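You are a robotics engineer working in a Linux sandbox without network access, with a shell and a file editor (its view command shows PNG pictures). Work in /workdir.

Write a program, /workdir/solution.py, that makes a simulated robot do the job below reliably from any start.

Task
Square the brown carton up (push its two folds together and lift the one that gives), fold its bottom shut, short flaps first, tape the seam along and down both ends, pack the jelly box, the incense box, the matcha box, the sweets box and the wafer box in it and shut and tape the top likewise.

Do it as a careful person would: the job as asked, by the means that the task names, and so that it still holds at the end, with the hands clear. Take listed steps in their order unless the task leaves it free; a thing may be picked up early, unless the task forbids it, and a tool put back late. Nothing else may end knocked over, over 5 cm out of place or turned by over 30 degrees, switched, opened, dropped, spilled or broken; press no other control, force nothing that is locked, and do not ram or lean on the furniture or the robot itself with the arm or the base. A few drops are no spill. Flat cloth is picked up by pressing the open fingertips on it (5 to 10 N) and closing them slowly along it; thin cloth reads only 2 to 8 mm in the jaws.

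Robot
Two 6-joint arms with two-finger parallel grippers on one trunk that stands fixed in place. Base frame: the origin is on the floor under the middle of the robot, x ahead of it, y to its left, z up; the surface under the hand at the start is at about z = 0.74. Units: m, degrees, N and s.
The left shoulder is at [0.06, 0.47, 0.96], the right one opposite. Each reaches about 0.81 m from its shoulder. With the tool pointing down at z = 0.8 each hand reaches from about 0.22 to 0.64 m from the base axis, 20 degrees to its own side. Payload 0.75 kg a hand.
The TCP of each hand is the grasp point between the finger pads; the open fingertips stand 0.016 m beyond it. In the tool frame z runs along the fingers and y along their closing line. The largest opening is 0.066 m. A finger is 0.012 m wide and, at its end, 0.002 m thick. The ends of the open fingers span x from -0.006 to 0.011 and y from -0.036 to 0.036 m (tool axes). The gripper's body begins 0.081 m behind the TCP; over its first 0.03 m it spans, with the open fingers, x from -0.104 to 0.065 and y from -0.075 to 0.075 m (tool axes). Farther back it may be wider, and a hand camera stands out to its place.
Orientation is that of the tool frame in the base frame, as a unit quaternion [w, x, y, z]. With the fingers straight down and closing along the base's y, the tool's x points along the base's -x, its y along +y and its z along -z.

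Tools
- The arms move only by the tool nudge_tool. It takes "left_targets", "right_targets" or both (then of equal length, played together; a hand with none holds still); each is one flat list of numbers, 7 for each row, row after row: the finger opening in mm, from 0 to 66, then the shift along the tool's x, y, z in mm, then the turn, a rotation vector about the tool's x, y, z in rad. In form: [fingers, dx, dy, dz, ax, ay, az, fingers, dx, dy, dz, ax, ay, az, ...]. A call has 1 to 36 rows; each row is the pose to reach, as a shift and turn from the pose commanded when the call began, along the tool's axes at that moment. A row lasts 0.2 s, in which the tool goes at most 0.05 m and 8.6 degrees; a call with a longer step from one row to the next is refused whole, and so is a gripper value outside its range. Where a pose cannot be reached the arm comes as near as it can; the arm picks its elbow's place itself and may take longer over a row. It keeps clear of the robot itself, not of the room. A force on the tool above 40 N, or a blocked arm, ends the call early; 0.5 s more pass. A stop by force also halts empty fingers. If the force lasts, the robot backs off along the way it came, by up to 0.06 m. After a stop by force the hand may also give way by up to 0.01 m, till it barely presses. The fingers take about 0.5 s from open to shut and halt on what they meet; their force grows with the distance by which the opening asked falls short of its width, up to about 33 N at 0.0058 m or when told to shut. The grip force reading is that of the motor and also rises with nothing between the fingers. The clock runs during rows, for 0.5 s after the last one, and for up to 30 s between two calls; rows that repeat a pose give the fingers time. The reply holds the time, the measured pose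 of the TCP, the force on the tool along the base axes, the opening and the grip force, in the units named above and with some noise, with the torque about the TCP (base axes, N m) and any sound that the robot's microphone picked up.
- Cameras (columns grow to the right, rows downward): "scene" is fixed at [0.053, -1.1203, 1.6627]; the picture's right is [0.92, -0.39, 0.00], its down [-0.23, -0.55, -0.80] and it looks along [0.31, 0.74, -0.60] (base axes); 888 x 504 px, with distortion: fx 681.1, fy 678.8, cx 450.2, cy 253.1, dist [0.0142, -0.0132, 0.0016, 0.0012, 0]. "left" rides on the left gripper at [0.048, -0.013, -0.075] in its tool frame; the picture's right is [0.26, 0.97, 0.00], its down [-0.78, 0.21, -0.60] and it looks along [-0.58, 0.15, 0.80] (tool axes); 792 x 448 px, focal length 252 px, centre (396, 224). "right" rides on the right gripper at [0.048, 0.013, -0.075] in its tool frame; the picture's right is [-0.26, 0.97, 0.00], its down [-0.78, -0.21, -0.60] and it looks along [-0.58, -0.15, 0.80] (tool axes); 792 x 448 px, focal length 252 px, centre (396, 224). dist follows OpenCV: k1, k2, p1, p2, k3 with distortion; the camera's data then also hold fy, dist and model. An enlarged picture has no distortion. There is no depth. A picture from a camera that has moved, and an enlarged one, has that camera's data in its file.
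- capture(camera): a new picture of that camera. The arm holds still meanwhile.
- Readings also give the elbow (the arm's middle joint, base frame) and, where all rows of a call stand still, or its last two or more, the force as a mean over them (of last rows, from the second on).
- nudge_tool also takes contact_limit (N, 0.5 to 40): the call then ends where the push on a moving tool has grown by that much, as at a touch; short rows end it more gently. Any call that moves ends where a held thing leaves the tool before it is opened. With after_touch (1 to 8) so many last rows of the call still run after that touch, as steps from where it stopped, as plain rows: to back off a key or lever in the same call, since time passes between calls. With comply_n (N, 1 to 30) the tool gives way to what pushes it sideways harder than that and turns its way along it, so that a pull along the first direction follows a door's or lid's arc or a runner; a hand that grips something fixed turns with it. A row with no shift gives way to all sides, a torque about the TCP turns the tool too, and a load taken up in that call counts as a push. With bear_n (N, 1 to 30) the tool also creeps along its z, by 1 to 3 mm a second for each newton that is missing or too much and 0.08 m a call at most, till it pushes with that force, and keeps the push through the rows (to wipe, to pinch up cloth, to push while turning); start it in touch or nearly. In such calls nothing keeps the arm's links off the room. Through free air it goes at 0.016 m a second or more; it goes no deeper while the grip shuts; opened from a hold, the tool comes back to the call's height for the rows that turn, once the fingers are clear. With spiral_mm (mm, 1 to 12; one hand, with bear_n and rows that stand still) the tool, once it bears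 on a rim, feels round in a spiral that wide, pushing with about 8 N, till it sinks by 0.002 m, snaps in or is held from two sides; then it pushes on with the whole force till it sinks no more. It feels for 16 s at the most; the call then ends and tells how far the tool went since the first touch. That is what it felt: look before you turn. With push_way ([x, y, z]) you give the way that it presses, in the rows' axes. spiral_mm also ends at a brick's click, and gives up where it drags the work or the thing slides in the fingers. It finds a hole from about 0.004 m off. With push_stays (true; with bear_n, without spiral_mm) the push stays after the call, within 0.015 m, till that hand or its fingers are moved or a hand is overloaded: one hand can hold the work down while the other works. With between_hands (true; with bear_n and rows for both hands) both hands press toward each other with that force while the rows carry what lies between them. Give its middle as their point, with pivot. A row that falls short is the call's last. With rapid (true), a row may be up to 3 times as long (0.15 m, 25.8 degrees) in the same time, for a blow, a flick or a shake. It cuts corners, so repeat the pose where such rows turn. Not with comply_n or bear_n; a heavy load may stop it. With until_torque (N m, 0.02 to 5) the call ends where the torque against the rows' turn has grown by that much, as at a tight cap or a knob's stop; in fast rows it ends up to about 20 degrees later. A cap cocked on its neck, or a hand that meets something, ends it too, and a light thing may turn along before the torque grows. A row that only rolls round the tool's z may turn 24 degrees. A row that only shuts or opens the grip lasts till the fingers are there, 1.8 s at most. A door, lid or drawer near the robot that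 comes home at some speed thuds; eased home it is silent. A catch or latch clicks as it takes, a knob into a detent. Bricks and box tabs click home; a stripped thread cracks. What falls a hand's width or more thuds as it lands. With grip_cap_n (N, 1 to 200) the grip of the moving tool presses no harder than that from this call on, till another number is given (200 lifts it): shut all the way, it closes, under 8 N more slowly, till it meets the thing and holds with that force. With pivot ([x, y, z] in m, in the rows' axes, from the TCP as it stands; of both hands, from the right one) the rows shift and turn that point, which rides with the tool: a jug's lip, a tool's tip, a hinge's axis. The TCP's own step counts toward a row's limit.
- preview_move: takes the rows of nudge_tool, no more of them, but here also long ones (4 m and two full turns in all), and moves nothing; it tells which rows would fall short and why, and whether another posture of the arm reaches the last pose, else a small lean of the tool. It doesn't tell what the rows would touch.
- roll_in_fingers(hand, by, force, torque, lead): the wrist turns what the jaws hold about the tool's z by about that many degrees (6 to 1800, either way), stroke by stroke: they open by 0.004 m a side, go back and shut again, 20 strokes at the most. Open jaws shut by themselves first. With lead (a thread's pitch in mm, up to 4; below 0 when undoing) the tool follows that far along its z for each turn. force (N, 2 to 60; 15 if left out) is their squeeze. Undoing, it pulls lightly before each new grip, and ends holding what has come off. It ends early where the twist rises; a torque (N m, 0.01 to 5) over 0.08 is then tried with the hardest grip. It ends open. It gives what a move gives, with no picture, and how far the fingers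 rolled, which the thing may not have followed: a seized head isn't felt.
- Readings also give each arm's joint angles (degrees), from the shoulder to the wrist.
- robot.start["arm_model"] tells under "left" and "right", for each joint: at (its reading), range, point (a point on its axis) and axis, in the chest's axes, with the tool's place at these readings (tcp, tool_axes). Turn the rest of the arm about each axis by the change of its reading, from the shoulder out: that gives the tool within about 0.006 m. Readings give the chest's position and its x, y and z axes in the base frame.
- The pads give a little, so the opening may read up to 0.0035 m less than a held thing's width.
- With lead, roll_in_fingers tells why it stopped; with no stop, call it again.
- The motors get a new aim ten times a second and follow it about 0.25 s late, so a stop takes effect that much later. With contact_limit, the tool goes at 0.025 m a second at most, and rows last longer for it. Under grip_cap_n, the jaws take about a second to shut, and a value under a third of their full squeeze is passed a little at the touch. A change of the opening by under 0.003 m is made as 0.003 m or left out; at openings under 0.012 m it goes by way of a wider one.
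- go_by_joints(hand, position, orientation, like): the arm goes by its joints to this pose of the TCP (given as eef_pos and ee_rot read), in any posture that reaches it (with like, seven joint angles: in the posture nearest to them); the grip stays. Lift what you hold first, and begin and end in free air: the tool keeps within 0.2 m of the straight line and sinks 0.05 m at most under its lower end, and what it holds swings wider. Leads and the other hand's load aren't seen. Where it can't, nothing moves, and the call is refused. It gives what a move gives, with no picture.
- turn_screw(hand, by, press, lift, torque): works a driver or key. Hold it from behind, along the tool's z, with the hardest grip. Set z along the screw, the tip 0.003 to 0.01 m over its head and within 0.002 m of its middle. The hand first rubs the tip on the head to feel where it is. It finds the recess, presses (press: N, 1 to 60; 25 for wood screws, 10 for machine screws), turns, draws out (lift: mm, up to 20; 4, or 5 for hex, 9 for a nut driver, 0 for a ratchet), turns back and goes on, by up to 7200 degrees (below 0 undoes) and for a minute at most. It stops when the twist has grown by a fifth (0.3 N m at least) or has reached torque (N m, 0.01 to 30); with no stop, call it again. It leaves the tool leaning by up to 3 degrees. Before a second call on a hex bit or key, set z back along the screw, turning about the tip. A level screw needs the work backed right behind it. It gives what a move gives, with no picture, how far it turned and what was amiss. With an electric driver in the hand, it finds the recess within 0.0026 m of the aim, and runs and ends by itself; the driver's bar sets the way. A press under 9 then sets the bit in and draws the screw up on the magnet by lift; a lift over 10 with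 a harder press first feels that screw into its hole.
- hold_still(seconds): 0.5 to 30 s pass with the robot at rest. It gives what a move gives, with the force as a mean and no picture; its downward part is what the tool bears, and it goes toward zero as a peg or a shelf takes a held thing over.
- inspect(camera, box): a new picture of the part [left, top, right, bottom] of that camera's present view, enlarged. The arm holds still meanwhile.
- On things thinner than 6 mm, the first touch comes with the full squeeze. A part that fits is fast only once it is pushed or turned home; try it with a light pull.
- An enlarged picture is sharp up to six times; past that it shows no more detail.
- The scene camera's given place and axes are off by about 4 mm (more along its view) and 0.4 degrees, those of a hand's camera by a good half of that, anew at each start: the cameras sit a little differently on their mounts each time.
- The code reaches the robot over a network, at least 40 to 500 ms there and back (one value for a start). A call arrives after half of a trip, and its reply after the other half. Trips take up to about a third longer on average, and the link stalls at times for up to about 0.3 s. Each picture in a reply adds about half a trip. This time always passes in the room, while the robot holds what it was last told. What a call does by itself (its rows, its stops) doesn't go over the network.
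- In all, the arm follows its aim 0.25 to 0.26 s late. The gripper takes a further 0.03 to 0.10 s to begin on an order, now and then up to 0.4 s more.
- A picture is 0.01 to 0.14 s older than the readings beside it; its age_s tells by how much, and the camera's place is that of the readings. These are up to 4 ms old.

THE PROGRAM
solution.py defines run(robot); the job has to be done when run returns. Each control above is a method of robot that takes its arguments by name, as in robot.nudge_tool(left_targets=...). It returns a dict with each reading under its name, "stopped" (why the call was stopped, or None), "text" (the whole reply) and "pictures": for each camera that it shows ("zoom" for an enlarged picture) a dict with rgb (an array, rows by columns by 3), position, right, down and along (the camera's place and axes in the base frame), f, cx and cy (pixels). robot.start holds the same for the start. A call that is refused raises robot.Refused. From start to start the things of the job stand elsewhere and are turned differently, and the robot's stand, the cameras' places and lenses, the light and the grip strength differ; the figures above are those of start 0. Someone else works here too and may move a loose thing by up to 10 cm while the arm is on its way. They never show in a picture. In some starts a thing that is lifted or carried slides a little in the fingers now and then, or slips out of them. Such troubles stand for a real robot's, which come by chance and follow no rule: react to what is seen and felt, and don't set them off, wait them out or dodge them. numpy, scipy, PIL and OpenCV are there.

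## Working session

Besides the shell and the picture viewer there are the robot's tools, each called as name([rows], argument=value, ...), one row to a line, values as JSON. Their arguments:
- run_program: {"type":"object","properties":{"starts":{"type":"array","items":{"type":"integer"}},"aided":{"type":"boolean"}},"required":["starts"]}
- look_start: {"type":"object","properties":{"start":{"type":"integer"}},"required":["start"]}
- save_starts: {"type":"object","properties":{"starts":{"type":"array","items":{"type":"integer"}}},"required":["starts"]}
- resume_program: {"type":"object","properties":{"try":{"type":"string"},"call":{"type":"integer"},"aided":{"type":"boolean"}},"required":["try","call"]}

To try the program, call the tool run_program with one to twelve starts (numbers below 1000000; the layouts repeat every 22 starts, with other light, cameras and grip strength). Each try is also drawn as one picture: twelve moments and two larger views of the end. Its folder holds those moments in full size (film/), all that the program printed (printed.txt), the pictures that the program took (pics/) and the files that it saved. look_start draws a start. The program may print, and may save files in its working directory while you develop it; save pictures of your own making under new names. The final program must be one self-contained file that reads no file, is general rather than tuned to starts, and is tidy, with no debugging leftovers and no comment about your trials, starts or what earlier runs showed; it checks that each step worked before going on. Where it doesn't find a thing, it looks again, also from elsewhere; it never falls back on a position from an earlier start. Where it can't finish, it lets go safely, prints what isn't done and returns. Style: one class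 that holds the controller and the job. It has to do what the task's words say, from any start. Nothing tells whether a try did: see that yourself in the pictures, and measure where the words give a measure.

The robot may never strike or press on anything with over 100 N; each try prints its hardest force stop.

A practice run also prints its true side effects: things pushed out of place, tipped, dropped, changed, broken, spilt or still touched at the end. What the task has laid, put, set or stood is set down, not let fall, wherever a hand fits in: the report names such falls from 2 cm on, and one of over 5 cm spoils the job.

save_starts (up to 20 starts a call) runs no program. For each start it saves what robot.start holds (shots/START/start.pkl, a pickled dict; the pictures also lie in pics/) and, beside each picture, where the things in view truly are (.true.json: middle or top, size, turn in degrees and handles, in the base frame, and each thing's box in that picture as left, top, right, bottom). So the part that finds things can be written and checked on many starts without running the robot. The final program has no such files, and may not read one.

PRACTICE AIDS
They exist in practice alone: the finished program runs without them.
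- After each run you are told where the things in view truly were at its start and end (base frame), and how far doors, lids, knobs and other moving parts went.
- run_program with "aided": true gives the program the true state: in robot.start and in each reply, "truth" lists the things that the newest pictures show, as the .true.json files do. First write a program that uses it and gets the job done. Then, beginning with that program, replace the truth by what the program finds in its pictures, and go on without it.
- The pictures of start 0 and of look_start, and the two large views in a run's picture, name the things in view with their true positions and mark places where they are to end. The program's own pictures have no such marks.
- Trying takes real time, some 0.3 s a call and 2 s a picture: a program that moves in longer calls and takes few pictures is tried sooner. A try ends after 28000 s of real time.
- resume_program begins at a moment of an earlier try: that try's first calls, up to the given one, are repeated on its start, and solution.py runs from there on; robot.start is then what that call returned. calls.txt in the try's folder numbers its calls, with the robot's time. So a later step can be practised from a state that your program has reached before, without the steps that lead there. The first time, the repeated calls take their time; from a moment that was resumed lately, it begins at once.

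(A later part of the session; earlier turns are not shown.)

View /workdir/v/a.png

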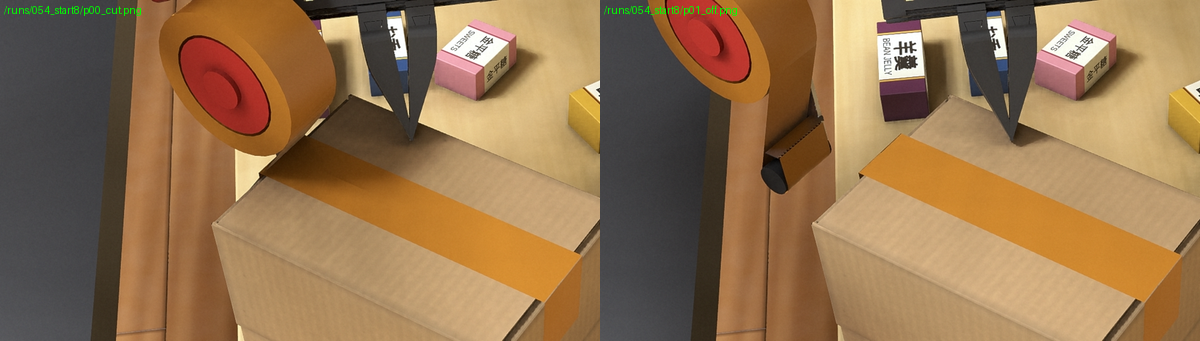

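```bash
cd /workdir; ls
```

```text
__pycache__
an1.py
an2.py
an3.py
an4.py
an5.py
dev.py
dev2.py
mont.py
pics
reach.py
runs
shots
solution.py
start0
t.py
topv.py
tp.py
v
vw
```

```bash
cd /workdir; cat dev.py; cat dev2.py; cat tp.py; cat reach.py
```

```text
import numpy as np, cv2, json, time
from scipy.spatial.transform import Rotation as Rot
from PIL import Image
np.set_printoptions(precision=4,suppress=True,linewidth=170)
A=lambda *a: np.array(a if len(a)>1 else a[0],float)
def unit(v): v=np.asarray(v,float); return v/np.linalg.norm(v)
def Rx(d): return Rot.from_euler('x',d,degrees=True).as_matrix()
def Ry(d): return Rot.from_euler('y',d,degrees=True).as_matrix()
def Rz(d): return Rot.from_euler('z',d,degrees=True).as_matrix()
def Rax(ax,d): return Rot.from_rotvec(unit(ax)*np.radians(d)).as_matrix()
def q2R(q): return Rot.from_quat([q[1],q[2],q[3],q[0]]).as_matrix()
def R2q(R): x,y,z,w=Rot.from_matrix(R).as_quat(); return [w,x,y,z]
def rv(R): return Rot.from_matrix(R).as_rotvec()
def frame(z,y=None,x=None):
    z=unit(z)
    if y is not None:
        y=A(y); y=unit(y-z*(y@z)); x=np.cross(y,z)
    else:
        x=A(x); x=unit(x-z*(x@z)); y=np.cross(z,x)
    return np.stack([x,y,z],1)
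DOWN=frame([0,0,-1],[0,1,0])
SH={'left':A(0.06,0.47,0.96),'right':A(0.06,-0.47,0.96)}
SG={'left':-1,'right':1}
LO=A(-175,-104,2,-175,-105,-175);HI=A(175,70,178,175,126,175)
L1=np.hypot(0.0596,0.3);A1=np.degrees(np.arctan2(0.0596,0.3));L2=0.3;L3=0.1998
def fk(h,q,allp=False):
    s=SG[h];R=Rz(s*q[0])@Ry(q[1]);e=SH[h]+R@A(0.0596,0,0.3)
    R=R@Ry(q[2]);w=e+R@A(0,0,L2);R=R@Rz(s*q[3])@Ry(q[4])@Rz(s*q[5]);p=w+R@A(0,0,L3)
    return (p,R,e,w) if allp else (p,R)
def ik_all(h,p,R):
    s=SG[h];w=A(p)-R[:,2]*L3-SH[h];r=np.hypot(w[0],w[1]);d=np.linalg.norm(w)
    c=(d*d-L1*L1-L2*L2)/(2*L1*L2)
    if abs(c)>1: return []
    b=np.degrees(np.arccos(c));q1=np.degrees(np.arctan2(w[1],w[0]))
    a=np.degrees(np.arctan2(r,w[2])-np.arctan2(L2*np.sin(np.radians(b)),L1+L2*np.cos(np.radians(b))))
    q2=a-A1;q3=b+A1
    M=(Rz(q1)@Ry(q2+q3)).T@R
    t=np.degrees(np.arccos(np.clip(M[2,2],-1,1)));f=np.degrees(np.arctan2(M[1,2],M[0,2]));g=np.degrees(np.arctan2(M[2,1],-M[2,0]))
    wr=lambda x:(x+180)%360-180
    return [A(s*q1,q2,q3,s*f,t,s*g),A(s*q1,q2,q3,wr(s*f+180),-t,wr(s*g+180))]
def ik(h,p,R,near=None):
    S=[q for q in ik_all(h,p,R) if np.all(q>=LO) and np.all(q<=HI)]
    if not S: return None
    near=A(0,0,90,0,80,0) if near is None else near
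    return min(S,key=lambda q:np.abs(q-near)[3:].sum())
def project(p,X):
    d=np.asarray(X,float)-p['position']
    x=d@p['right'];y=d@p['down'];z=np.maximum(d@p['along'],1e-6)
    x=x/z;y=y/z
    if 'dist' in p:
        k1,k2,p1,p2,k3=p['dist'];r2=np.minimum(x*x+y*y,1.5)
        s=1+k1*r2+k2*r2**2+k3*r2**3
        x,y=x*s+2*p1*x*y+p2*(r2+2*x*x),y*s+p1*(r2+2*y*y)+2*p2*x*y
    return np.stack([p['f']*x+p['cx'],p.get('fy',p['f'])*y+p['cy']],-1)
fm=lambda v,n=0:'None' if v is None else ','.join(f'{x:.{n}f}' for x in v)
Z=A(0,0,1)
sind=lambda x:np.sin(np.radians(x));cosd=lambda x:np.cos(np.radians(x))
HANDS=('left','right')
class Count:
    def __init__(s,r): s.r=r;s.n=0
    def __getattr__(s,k):
        f=getattr(s.r,k)
        def g(**kw): s.n+=1;return f(**kw)
        return g
class Dev:
    def __init__(s,robot):
        s.robot=Count(robot);s.r=robot.start;s.T={};s.cmd={};s.op={};s.n=0
        s.take(s.r)
        if 'left_eef_pos' not in s.r: s.take(s.robot.hold_still(seconds=0.5))
        for h in HANDS:
            s.cmd[h]=s.pose(h);s.op[h]=66 if s.r[h+'_opening']>0.06 else 0
        s.scene=robot.start.get('pictures',{}).get('scene')
    def take(s,r):
        if 'left_eef_pos' in r: s.r=r
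        s.Tnow={t['name'].replace('brown carton ',''):t for t in r.get('truth',[])}
        s.T.update(s.Tnow)
        for l in r['text'].split('\n'):
            if any(k in l.lower() for k in('sound','heard','stop','short')) and not l.startswith('stops so'): print('   !',l[:200])
        return r
    def pose(s,h): return A(s.r[h+'_eef_pos']),q2R(s.r[h+'_ee_rot'])
    def q(s,h): return np.delete(A(s.r[h+'_joint angles']),2)
    def F(s,h): return A(s.r[h+'_ft_force'])
    def rows(s,h,way,v,w):
        p0,R0=s.cmd[h];o=s.op[h];out=[]
        for x in way:
            p1=p0 if x[0] is None else A(x[0]);R1=R0 if len(x)<2 or x[1] is None else x[1]
            if len(x)>2 and x[2] is not None: o=x[2]
            out.append((p0,R0,p1,R1,o,max(1,np.linalg.norm(p1-p0)/(v*0.2),np.degrees(np.linalg.norm(rv(R0.T@R1)))/(w*0.2))))
            p0,R0=p1,R1
        return out
    def move(s,left=None,right=None,v=0.15,w=35,hold=0,**kw):
        ways={h:s.rows(h,x,v,w) for h,x in(('left',left),('right',right)) if x is not None}
        N=[int(np.ceil(max(ways[h][k][5] for h in ways)-1e-6)) for k in range(len(next(iter(ways.values()))))]
        seq={h:[] for h in ways}
        for h in ways:
            for (p0,R0,p1,R1,o,_),n in zip(ways[h],N):
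                d=rv(R0.T@R1)
                seq[h]+=[(p0+(p1-p0)*k/n,R0@Rot.from_rotvec(d*k/n).as_matrix(),o) for k in range(1,n+1)]
            seq[h]+=[seq[h][-1]]*hold
        for k in range(0,sum(N)+hold,36):
            args={}
            for h in ways:
                p0,R0=s.cmd[h];fl=[]
                for p,R,o in seq[h][k:k+36]: fl+=[float(o),*map(float,R0.T@(p-p0)*1000),*map(float,rv(R0.T@R))]
                args[h+'_targets']=fl
            r=s.take(s.robot.nudge_tool(**args,**kw))
            for h in ways:
                p,R,o=seq[h][k:k+36][-1];s.op[h]=o
                s.cmd[h]=s.pose(h) if r['stopped'] or 'bear_n' in kw or 'comply_n' in kw else (p,R)
            if r['stopped']:
                return False
        return True
    def go(s,h,p=None,R=None,o=None,**kw): return s.move(**{h:[(p,R,o)]},**kw)
    def rel(s,h,d,**kw): return s.go(h,s.cmd[h][0]+A(d),**kw)
    def fix(s,h,p,R=None,n=2,tol=0.0015):
        for _ in range(n):
            pm,Rm=s.pose(h);e=A(p)-pm
            if np.linalg.norm(e)<tol: break
            s.go(h,s.cmd[h][0]+e,None if R is None else R@Rm.T@s.cmd[h][1],hold=1)
    def grip(s,h,o,**kw): return s.go(h,None,None,o,hold=2,**kw)
    def joints(s,h,p,R,like=None):
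        kw={} if like is None else dict(like=[float(x) for x in np.insert(like,2,0)])
        r=s.take(s.robot.go_by_joints(hand=h,position=[float(x) for x in p],orientation=[float(x) for x in R2q(R)],**kw))
        s.cmd[h]=(A(p),R) if not r['stopped'] else s.pose(h)
        if r['stopped']: print('   STOPPED',r['stopped'])
    def wait(s,t=0.5): s.take(s.robot.hold_still(seconds=t))
    def show(s,tag='',hs=HANDS,q=False):
        for h in hs:
            p,R=s.pose(h);print(f"{tag} {h[0]} p={fm(p*1000)} e={fm((p-s.cmd[h][0])*1000)} F={fm(s.F(h))} o={s.r[h+'_opening']*1000:.0f}"+(f" q={fm(s.q(h))}" if q else ''))
    def pic(s,name,cam='scene',box=None):
        r=s.take(s.robot.capture(camera=cam) if box is None else s.robot.inspect(camera=cam,box=[int(b) for b in box]))
        p=r['pictures'][cam if box is None else 'zoom']
        if cam=='scene' and box is None: s.scene=p
        Image.fromarray(p['rgb']).save(f'p{s.n:02d}_{name}.png');s.n+=1
        return p
    def zoom(s,name,c,rad=0.25):
        if s.scene is None: s.scene=s.robot.capture(camera='scene')['pictures']['scene']
        u,v=project(s.scene,c);d=rad*s.scene['f']/np.linalg.norm(A(c)-s.scene['position'])
        dx=min(d*1.76,444);dy=dx/1.762;u=np.clip(u,dx,888-dx);v=np.clip(v,dy,504-dy)
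        return s.pic(name,'scene',[u-dx,v-dy,u+dx,v+dy])
    def carton(s,tag=''):
        b=s.Tnow.get('brown carton',{})
        print(tag,'C',b.get('centre'),b.get('yaw'),b.get('tilt'),' '.join(f"{''.join(w[0] for w in n.split()[:2])}={t['now']:.0f}" for n,t in sorted(s.Tnow.items()) if 'now' in t and (abs(t['now'])>0.5 or 'wall' in n)))
CAMP={'left':A(0.048,-0.013,-0.075),'right':A(0.048,0.013,-0.075)}
def camR(h):
    s=1 if h=='left' else -1
    M=np.array([[0.26*s,0.97,0],[-0.78,0.21*s,-0.6],[-0.58,0.15*s,0.8]]).T
    U,_,V=np.linalg.svd(M);return U@V
def handcam(h,p,R):
    C=R@camR(h);return dict(position=p+R@CAMP[h],right=C[:,0],down=C[:,1],along=C[:,2],f=252.2,cx=396,cy=224)
def jpath(h,q0,q1,step=5):
    n=int(np.abs(q1-q0).max()/step)+1
    return [fk(h,q0+(q1-q0)*k/n) for k in range(1,n+1)]
def jac(h,q):
    p,R=fk(h,q);J=np.zeros((6,6))
    for k in range(6):
        e=np.zeros(6);e[k]=1e-3;p1,R1=fk(h,q+e);J[:,k]=np.r_[p1-p,rv(R1@R.T)]/np.radians(1e-3)
    return J
def load(f):
    p={k:(np.array(v) if isinstance(v,list) else v) for k,v in json.load(open(f[:-4]+'.json')).items()};p['rgb']=np.array(Image.open(f).convert('RGB'));return p
from dev import *
import pickle
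CAL={8:{'left':([-0.2,-0.4,-0.1,0.4,-1.3,-0.1],[-0.1,0.5,0.2],[-6,0,-1]),'right':([0.6,0.2,-0.3,-3.3,0.4,-0.6],[-0.4,0,0.6],[1.6,3.7,1.5])}}
def grav(h,q):
    p,R,e,w=fk(h,q,True);r=lambda x:(x-SH[h])@Rz(SG[h]*q[0])[:,0]
    c=w+R@A(-0.01,0,0.08)
    return 9.81*(0.8*r(e)/2+0.8*(r(e)+r(w))/2+0.9*r(c))
class D2(Dev):
    def __init__(s,robot,layout=8,state=None):
        super().__init__(robot)
        s.cal=CAL.get(layout,{h:([0]*6,[0]*3,[0]*3) for h in HANDS})
        s.goal={};s.qd={};s.sg={};s.bias={h:np.zeros(6) for h in HANDS};s.x={}
        if state:
            st=pickle.load(open(state if state.startswith('/') else __import__('glob').glob(f'/workdir/runs/{state.split(":")[0]}_*/st_{state.split(":")[1]}.pkl')[0],'rb'))
            s.cmd,s.goal,s.qd,s.sg,s.op,s.bias,s.x,s.scene=st;s.robot.n+=s.x.get('n',0);return
        for h in HANDS:
            s.qd[h]=s.q(h);s.sg[h]=np.zeros(6);s.sync(h)
    def save(s,name):
        s.x['n']=s.robot.n;pickle.dump((s.cmd,s.goal,s.qd,s.sg,s.op,s.bias,s.x,s.scene),open(f'st_{name}.pkl','wb'));print('saved',name,'call',s.robot.n)
    def ff(s,h,q,sg):
        k=SG[h];R1=Rz(k*q[0]);R2=R1@Ry(q[1]);R3=R2@Ry(q[2]);R4=R3@Rz(k*q[3]);R5=R4@Ry(q[4]);R6=R5@Rz(k*q[5])
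        t=lambda ax,v:np.cross(v,-Z)@ax
        hand=R6[:,2]-0.17*R6[:,0];y=R1[:,1]
        sag=A(0,t(y,0.2*hand+0.65*R3[:,2]+0.95*R2@unit([.0596,0,.3])),t(y,0.1*hand+0.38*R3[:,2]),t(k*R3[:,2],0.43*hand),t(R4[:,1],0.22*hand),t(k*R5[:,2],0.3*hand))
        return q-sag+sg*A(0.13,0.8,0.38,0.12,0.18,0.2)+s.bias[h]
    def sync(s,h,q=None):
        q=s.q(h) if q is None else q
        s.sg[h]=np.sign(q-s.q(h));s.bias[h]*=0;qc=s.ff(h,q,s.sg[h]);s.joints(h,*fk(h,qc),like=qc);s.qd[h]=q;s.goal[h]=s.tfk(h,q)
    def jump(s,h,p,R,near=None):
        q=s.tik(h,p,R,s.qd[h] if near is None else near);assert q is not None,'unreachable';s.sync(h,q)
    def tfk(s,h,q):
        o,b,t=s.cal[h];p,R=fk(h,q+o);B=Rot.from_rotvec(np.radians(b)).as_matrix()
        return SH[h]+B@(p-SH[h])+A(t)/1000,B@R
    def tik(s,h,p,R,near=None):
        o,b,t=s.cal[h];B=Rot.from_rotvec(np.radians(b)).as_matrix()
        q=ik(h,SH[h]+B.T@(A(p)-A(t)/1000-SH[h]),B.T@R,near)
        return None if q is None else q-o
    def true(s,h): return s.tfk(h,ik(h,*s.pose(h),s.q(h)) if abs(s.q(h)[4])>5 and ik(h,*s.pose(h),s.q(h)) is not None else s.q(h))
    def P(s,h): return s.goal[h][0]
    def R(s,h): return s.goal[h][1]
    def move(s,left=None,right=None,v=0.15,w=35,hold=0,ff=True,**kw):
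        ways={}
        for h,way in (('left',left),('right',right)):
            if way is None: continue
            p0,R0=s.goal[h];o=s.op[h];ways[h]=[]
            for x in way:
                p1=p0 if x[0] is None else A(x[0]);R1=R0 if len(x)<2 or x[1] is None else x[1]
                if len(x)>2 and x[2] is not None: o=x[2]
                ways[h].append((p0,R0,p1,R1,o,max(1,np.linalg.norm(p1-p0)/(v*0.2),np.degrees(np.linalg.norm(rv(R0.T@R1)))/(w*0.2))));p0,R0=p1,R1
        N=[int(np.ceil(max(ways[h][k][5] for h in ways)-1e-6)) for k in range(len(next(iter(ways.values()))))]
        seq={h:[] for h in ways}
        for h in ways:
            q=s.qd[h];sg=s.sg[h]
            for (p0,R0,p1,R1,o,_),n in zip(ways[h],N):
                d=rv(R0.T@R1)
                for k in range(1,n+1):
                    g=(p0+(p1-p0)*k/n,R0@Rot.from_rotvec(d*k/n).as_matrix());q1=s.tik(h,*g,q)
                    assert q1 is not None and np.abs(q1-q).max()<75,f'unreachable {h} {g[0]} {q} {q1} {ik_all(h,*g)}'
                    if ff: sg=np.clip(sg+(q1-q)/0.15,-1,1)
                    q=q1;seq[h].append((*fk(h,s.ff(h,q,sg)),o,g,q,sg))
            seq[h]+=[seq[h][-1]]*hold
        return s.play(seq,**kw)
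    def jmove(s,h,p,R,near=None,step=5,**kw):
        q0=s.qd[h];q1=s.tik(h,p,R,q0 if near is None else near);assert q1 is not None,'unreachable'
        n=int(np.abs(q1-q0).max()/step)+1;sg=s.sg[h];seq=[]
        for k in range(1,n+1):
            q=q0+(q1-q0)*k/n;sg=np.clip(sg+(q1-q0)/n/0.15,-1,1);seq.append((*fk(h,s.ff(h,q,sg)),s.op[h],s.tfk(h,q),q,sg))
        return s.play({h:seq},**kw)
    def play(s,seq,**kw):
        out={h:[] for h in seq};prev={h:s.cmd[h] for h in seq}
        for k in range(len(next(iter(seq.values())))):
            n=int(max(max(np.linalg.norm(seq[h][k][0]-prev[h][0])/0.049,np.degrees(np.linalg.norm(rv(prev[h][1].T@seq[h][k][1])))/8.4) for h in seq))+1
            for h in seq:
                p0,R0=prev[h];p1,R1=seq[h][k][:2];d=rv(R0.T@R1)
                out[h]+=[(p0+(p1-p0)*j/n,R0@Rot.from_rotvec(d*j/n).as_matrix(),*seq[h][k][2:]) for j in range(1,n+1)];prev[h]=(p1,R1)
        for k in range(0,len(next(iter(out.values()))),36):
            args={}
            for h in out:
                p0,R0=s.cmd[h];fl=[]
                for p,R,o,*_ in out[h][k:k+36]: fl+=[float(o),*map(float,R0.T@(p-p0)*1000),*map(float,rv(R0.T@R))]
                args[h+'_targets']=fl
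            r=s.take(s.robot.nudge_tool(**args,**kw))
            for h in out:
                p,R,s.op[h],s.goal[h],s.qd[h],s.sg[h]=out[h][k:k+36][-1];s.cmd[h]=(p,R)
                if r['stopped']: s.cmd[h]=s.pose(h);s.goal[h]=s.true(h);s.qd[h]=s.q(h)
            if r['stopped']: return False
        return True
    def rel(s,h,d,**kw): return s.go(h,s.P(h)+A(d),**kw)
    def both(s,dl,dr,**kw): return s.move(left=[(s.P('left')+A(dl),)],right=[(s.P('right')+A(dr),)],**kw)
    def fix(s,*hs):
        seq={}
        for h in hs:
            q=ik(h,*s.pose(h),s.q(h));e=s.qd[h]-q;m=np.abs(e)>A(.08,.1,.1,.3,.2,.4)
            same=m&(np.sign(e)==np.sign(s.sg[h]));s.bias[h]=s.bias[h]+same*e
            sg=np.where(m,np.sign(e),s.sg[h]);seq[h]=[(*fk(h,s.ff(h,s.qd[h],sg)),s.op[h],s.goal[h],s.qd[h],sg)]*2
        s.play(seq)
    def show(s,tag='',hs=HANDS,q=False):
        for h in hs:
            p,R=s.true(h);print(f"{tag} {h[0]} p={fm(p*1000)} e={fm((p-s.P(h))*1000)} r={fm(np.degrees(rv(R@s.R(h).T)))} F={fm(s.F(h))} o={s.r[h+'_opening']*1000:.0f}"+(f" q={fm(s.q(h))}" if q else ''))
def tipz(R,o=66):
    "depth of the lowest fingertip point below the TCP"
    return max(-(R@A(x,y*(o/2000+0.003),0.016))[2] for x in(-.006,.008) for y in(-1,1))
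ROLLER=A(0.235,-0.034,0)
def gunR(s,beta):
    x=-s*cosd(beta)-Z*sind(beta);y=-s*sind(beta)+Z*cosd(beta);return np.stack([x,y,np.cross(x,y)],1)
def gun(d,tag=''):
    g=d.Tnow.get('red tape gun')
    if not g: print(tag,'gun unseen');return
    p,R=d.true('right');H=A(g['handles'][0]);c=A(g['centre'])
    print(tag,'gun H',fm(R.T@(H-p)*1000),'c',fm(R.T@(c-p)*1000),g['yaw'],g['tilt'],'M',d.r['right_moment'],'gf',d.r['right_grip_force'],[n for n in d.Tnow if n.split()[-1] not in('box','flap','wall','gun','inside','carton')])
def gunrel(d,h='right'):
    "gun frame in the tool frame, from the truth"
    g=d.Tnow.get('red tape gun')
    if not g: return None
    p,R=d.true(h);H=R.T@(A(g['handles'][0])-p);c=R.T@(A(g['centre'])-p);v=c-H
    sy=np.sign(v[1]);th=np.degrees(np.arctan2(v[0],v[2]));a=np.degrees(np.arcsin(abs(v[1])/np.linalg.norm(v)))-10
    gx=A(sind(th),0,cosd(th));gy=A(0,sy,0);G=np.stack([gx,gy,np.cross(gx,gy)],1)@Rz(a)
    return H,G,th,a
def gshow(d,tag=''):
    x=gunrel(d);p,R=d.true('right')
    if x is None: print(tag,'gun unseen');return
    H,G,th,a=x;print(tag,'roller',fm((p+R@(H+G@ROLLER))*1000),f'th={th:.0f} a={a:.1f} H',fm(H*1000),'e',fm((p-d.P('right'))*1000),'F',fm(d.F('right')),[(n,d.Tnow[n]) for n in d.Tnow if n.split()[-1] not in('box','flap','wall','gun','inside','carton')])
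TH=0.0035
def cparts(w,fl={}):
    "centres of the carton's parts in the root frame (origin front wall centre; x to right wall, y to top, z inward)"
    e=A(cosd(w),0,sind(w));c0=A(-.11,0,TH/2);c1=A(.11,0,TH/2);c2=c1+.15*e;c3=c0+.15*e;out={}
    for n,a,b,hh in(('front',c0,c1,.0505),('right',c1,c2,.0465),('back',c2,c3,.0505),('left',c3,c0,.0465)):
        t=unit(b-a);inn=np.cross(t,A(0,1,0));m=(a+b)/2-inn*TH/2;out[n+' wall' if n!='front' else 'brown carton']=m
        for e_,sg in(('top',1),('bottom',-1)):
            k=f'{n} {e_} flap';f=fl.get(k,0);out[k]=m+A(0,sg*hh,0)+.0382*(A(0,sg,0)*cosd(f)+inn*sind(f))
    return out
def cstate(d):
    "root position, root axes and wall angle from the truth"
    N=d.Tnow;w=next((t['now'] if n!='back wall' else 180-t['now'] for n,t in N.items() if n.endswith('wall')),None)
    if w is None: w=d.x.get('w',90)
    d.x['w']=w
    P=cparts(w,{n:t['now'] for n,t in N.items() if 'flap' in n});ks=[k for k in P if k in N]
    X=A([P[k] for k in ks]);Y=A([N[k]['centre'] for k in ks]);R=Rot.align_vectors(Y-Y.mean(0),X-X.mean(0))[0].as_matrix()
    return Y.mean(0)-R@X.mean(0),R,w
def cshow(d,tag=''):
    c,R,w=cstate(d);m=c+R@A(.075*cosd(w),0,.075*sind(w)+TH/2)
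    print(tag,'mid',fm(m*1000),'u',fm(R[:,0],2),'v',fm(R[:,1],2),f'w={w:.0f}',' '.join(f"{''.join(x[0] for x in n.split()[:2])}={t['now']:.0f}" for n,t in sorted(d.Tnow.items()) if 'flap' in n and abs(t['now'])>1.5),[n for n in d.Tnow if n.split()[-1] not in('box','flap','wall','gun','inside','carton')] or '')
    return c,R,w,m
def touch_pose(c,inward,close,tilt,cam,press=0):
    "open fingertips on a wall at c; close = closing axis; tool tilted by tilt towards 'cam' side (cam = tool x at zero tilt)"
    z=inward*cosd(tilt)+cam*sind(tilt);x=cam*cosd(tilt)-inward*sind(tilt);R=np.stack([x,np.cross(z,x),z],1)
    return c+inward*(press-0.008*abs(sind(tilt)))-R@A(0.002,0,0.016),R
def dense(way,ds=0.02,da=8):
    out=[way[0][:2]]
    for a,b in zip(way,way[1:]):
        d=rv(a[1].T@b[1]);n=int(max(np.linalg.norm(b[0]-a[0])/ds,np.degrees(np.linalg.norm(d))/da))+1
        out+=[(a[0]+(b[0]-a[0])*k/n,a[1]@Rot.from_rotvec(d*k/n).as_matrix()) for k in range(1,n+1)]
    return out
def margin(h,way):
    "best (margin in degrees, first joints) over the wrist branches for following this path"
    P=dense(way);best=(-99,None)
    for q0 in ik_all(h,*P[0]):
        q=q0;mg=min((q-LO).min(),(HI-q).min())
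        for p,R in P[1:]:
            S=ik_all(h,p,R)
            if not S: mg=-90;break
            q1=min(S,key=lambda x:np.abs(x-q).max())
            if np.abs(q1-q).max()>45: mg=-50;break
            q=q1;mg=min(mg,(q-LO).min(),(HI-q).min(),q[2]-15)
        if mg>best[0]: best=(mg,q0)
    return best
FLIP=Rz(180)
from dev2 import *
class TP:
    def __init__(s,d,top,u):
        s.d=d;s.top=top;s.u=u;s.H=A(-.012,-.001,-.030);gx=A(sind(39),0,cosd(39));gy=A(0,-1,0);s.G=np.stack([gx,gy,np.cross(gx,gy)],1)
    def T(s,du,dz,beta):
        R=gunR(-s.u,beta)@s.G.T;return (s.top+s.u*du/1000+Z*(dz+5)/1000-R@(s.H+s.G@ROLLER),R)
    def sh(s,t):
        d=s.d;p,R=d.true('right');x=gunrel(d);c,Q,w=cstate(d);tp=c+Q@A(0,0,.07675)+0.054*Z
        if not x: print(t,'unseen');return
        r=Q.T@(p+R@(x[0]+x[1]@ROLLER)-tp);g=Q.T@R@x[1][:,0]
        print(t,fm(A(r[0],r[2],-r[1])*1000),f'b={np.degrees(np.arctan2(g[1],g[0])):.0f}','F',fm(d.F('right')),'C',fm((tp-s.top)*1000))
    def go(s,*L,v=0.03):
        for P in L: s.d.move(right=[s.T(*P)],v=v,w=12);s.sh(P)
from dev2 import *
def keep(h,p,R):
    w=p-0.1998*R[:,2];a=max(w[0]-0.22,w[2]-0.885);b=max(np.hypot(*(w-SH[h])[:2])-0.26,w[2]-0.95);return min(a,b,np.hypot(*(w-SH[h])[:2])-0.1)
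def score(h,way,ds=0.03,da=10):
    "margin in 'degrees' (1 deg ~ 2 mm of reach)"
    P=dense(way,ds,da);best=(-99,None,None)
    for q0 in ik_all(h,*P[0]):
        q=q0;mg=99;why=''
        for p,R in P:
            S=ik_all(h,p,R)
            if not S: mg=-90;why='far';break
            q1=min(S,key=lambda x:np.abs(x-q).max())
            if np.abs(q1-q).max()>50: mg=-50;why='jump';break
            q=q1;c=dict(lo=(q-LO).min(),hi=(HI-q).min(),far=(0.6058-np.linalg.norm(p-0.1998*R[:,2]-SH[h]))*500,sing=abs(q[4])*1.0-3,keep=keep(h,p,R)*500)
            k=min(c,key=c.get)
            if c[k]<mg: mg=c[k];why=k+(str(np.argmin(q-LO)+1) if k=='lo' else str(np.argmin(HI-q)+1) if k=='hi' else '')
        if mg>best[0]: best=(mg,q0,why)
    return best
H=A(-.014,0,-.029);th=39;gx=A(sind(th),0,cosd(th));gy=A(0,-1,0);G=np.stack([gx,gy,np.cross(gx,gy)],1)
def T(p,s,beta):
    R=gunR(s,beta)@G.T;return (p-R@(H+G@ROLLER),R)
def tapeway(C,s,b1=85,b2=40,b3=62):
    return [T(C-0.16*s-0.05*Z,s,b1),T(C-0.115*s-0.055*Z,s,b1),T(C-0.12*s+0.012*Z,s,b1-5),T(C-0.04*s+0.012*Z,s,60),T(C+0.125*s+0.012*Z,s,b2),T(C+0.115*s-0.06*Z,s,b2),T(C+0.125*s-0.06*Z,s,b3),T(C+0.17*s-0.03*Z,s,b3)]
if __name__=='__main__':
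  for z in(0.9205,0.848):
    print('z',z)
    for az in(90,105,120,135,150,165,180,195):
        s=Rz(az)[:,0];print(az,end=': ')
        for x in(.34,.38,.42,.46):
            print(' '.join(f"{score('right',tapeway(A(x,y,z),s))[0]:3.0f}" for y in(-.05,-.1,-.15,-.2,-.25,-.3)),end=' | ')
        print()
```

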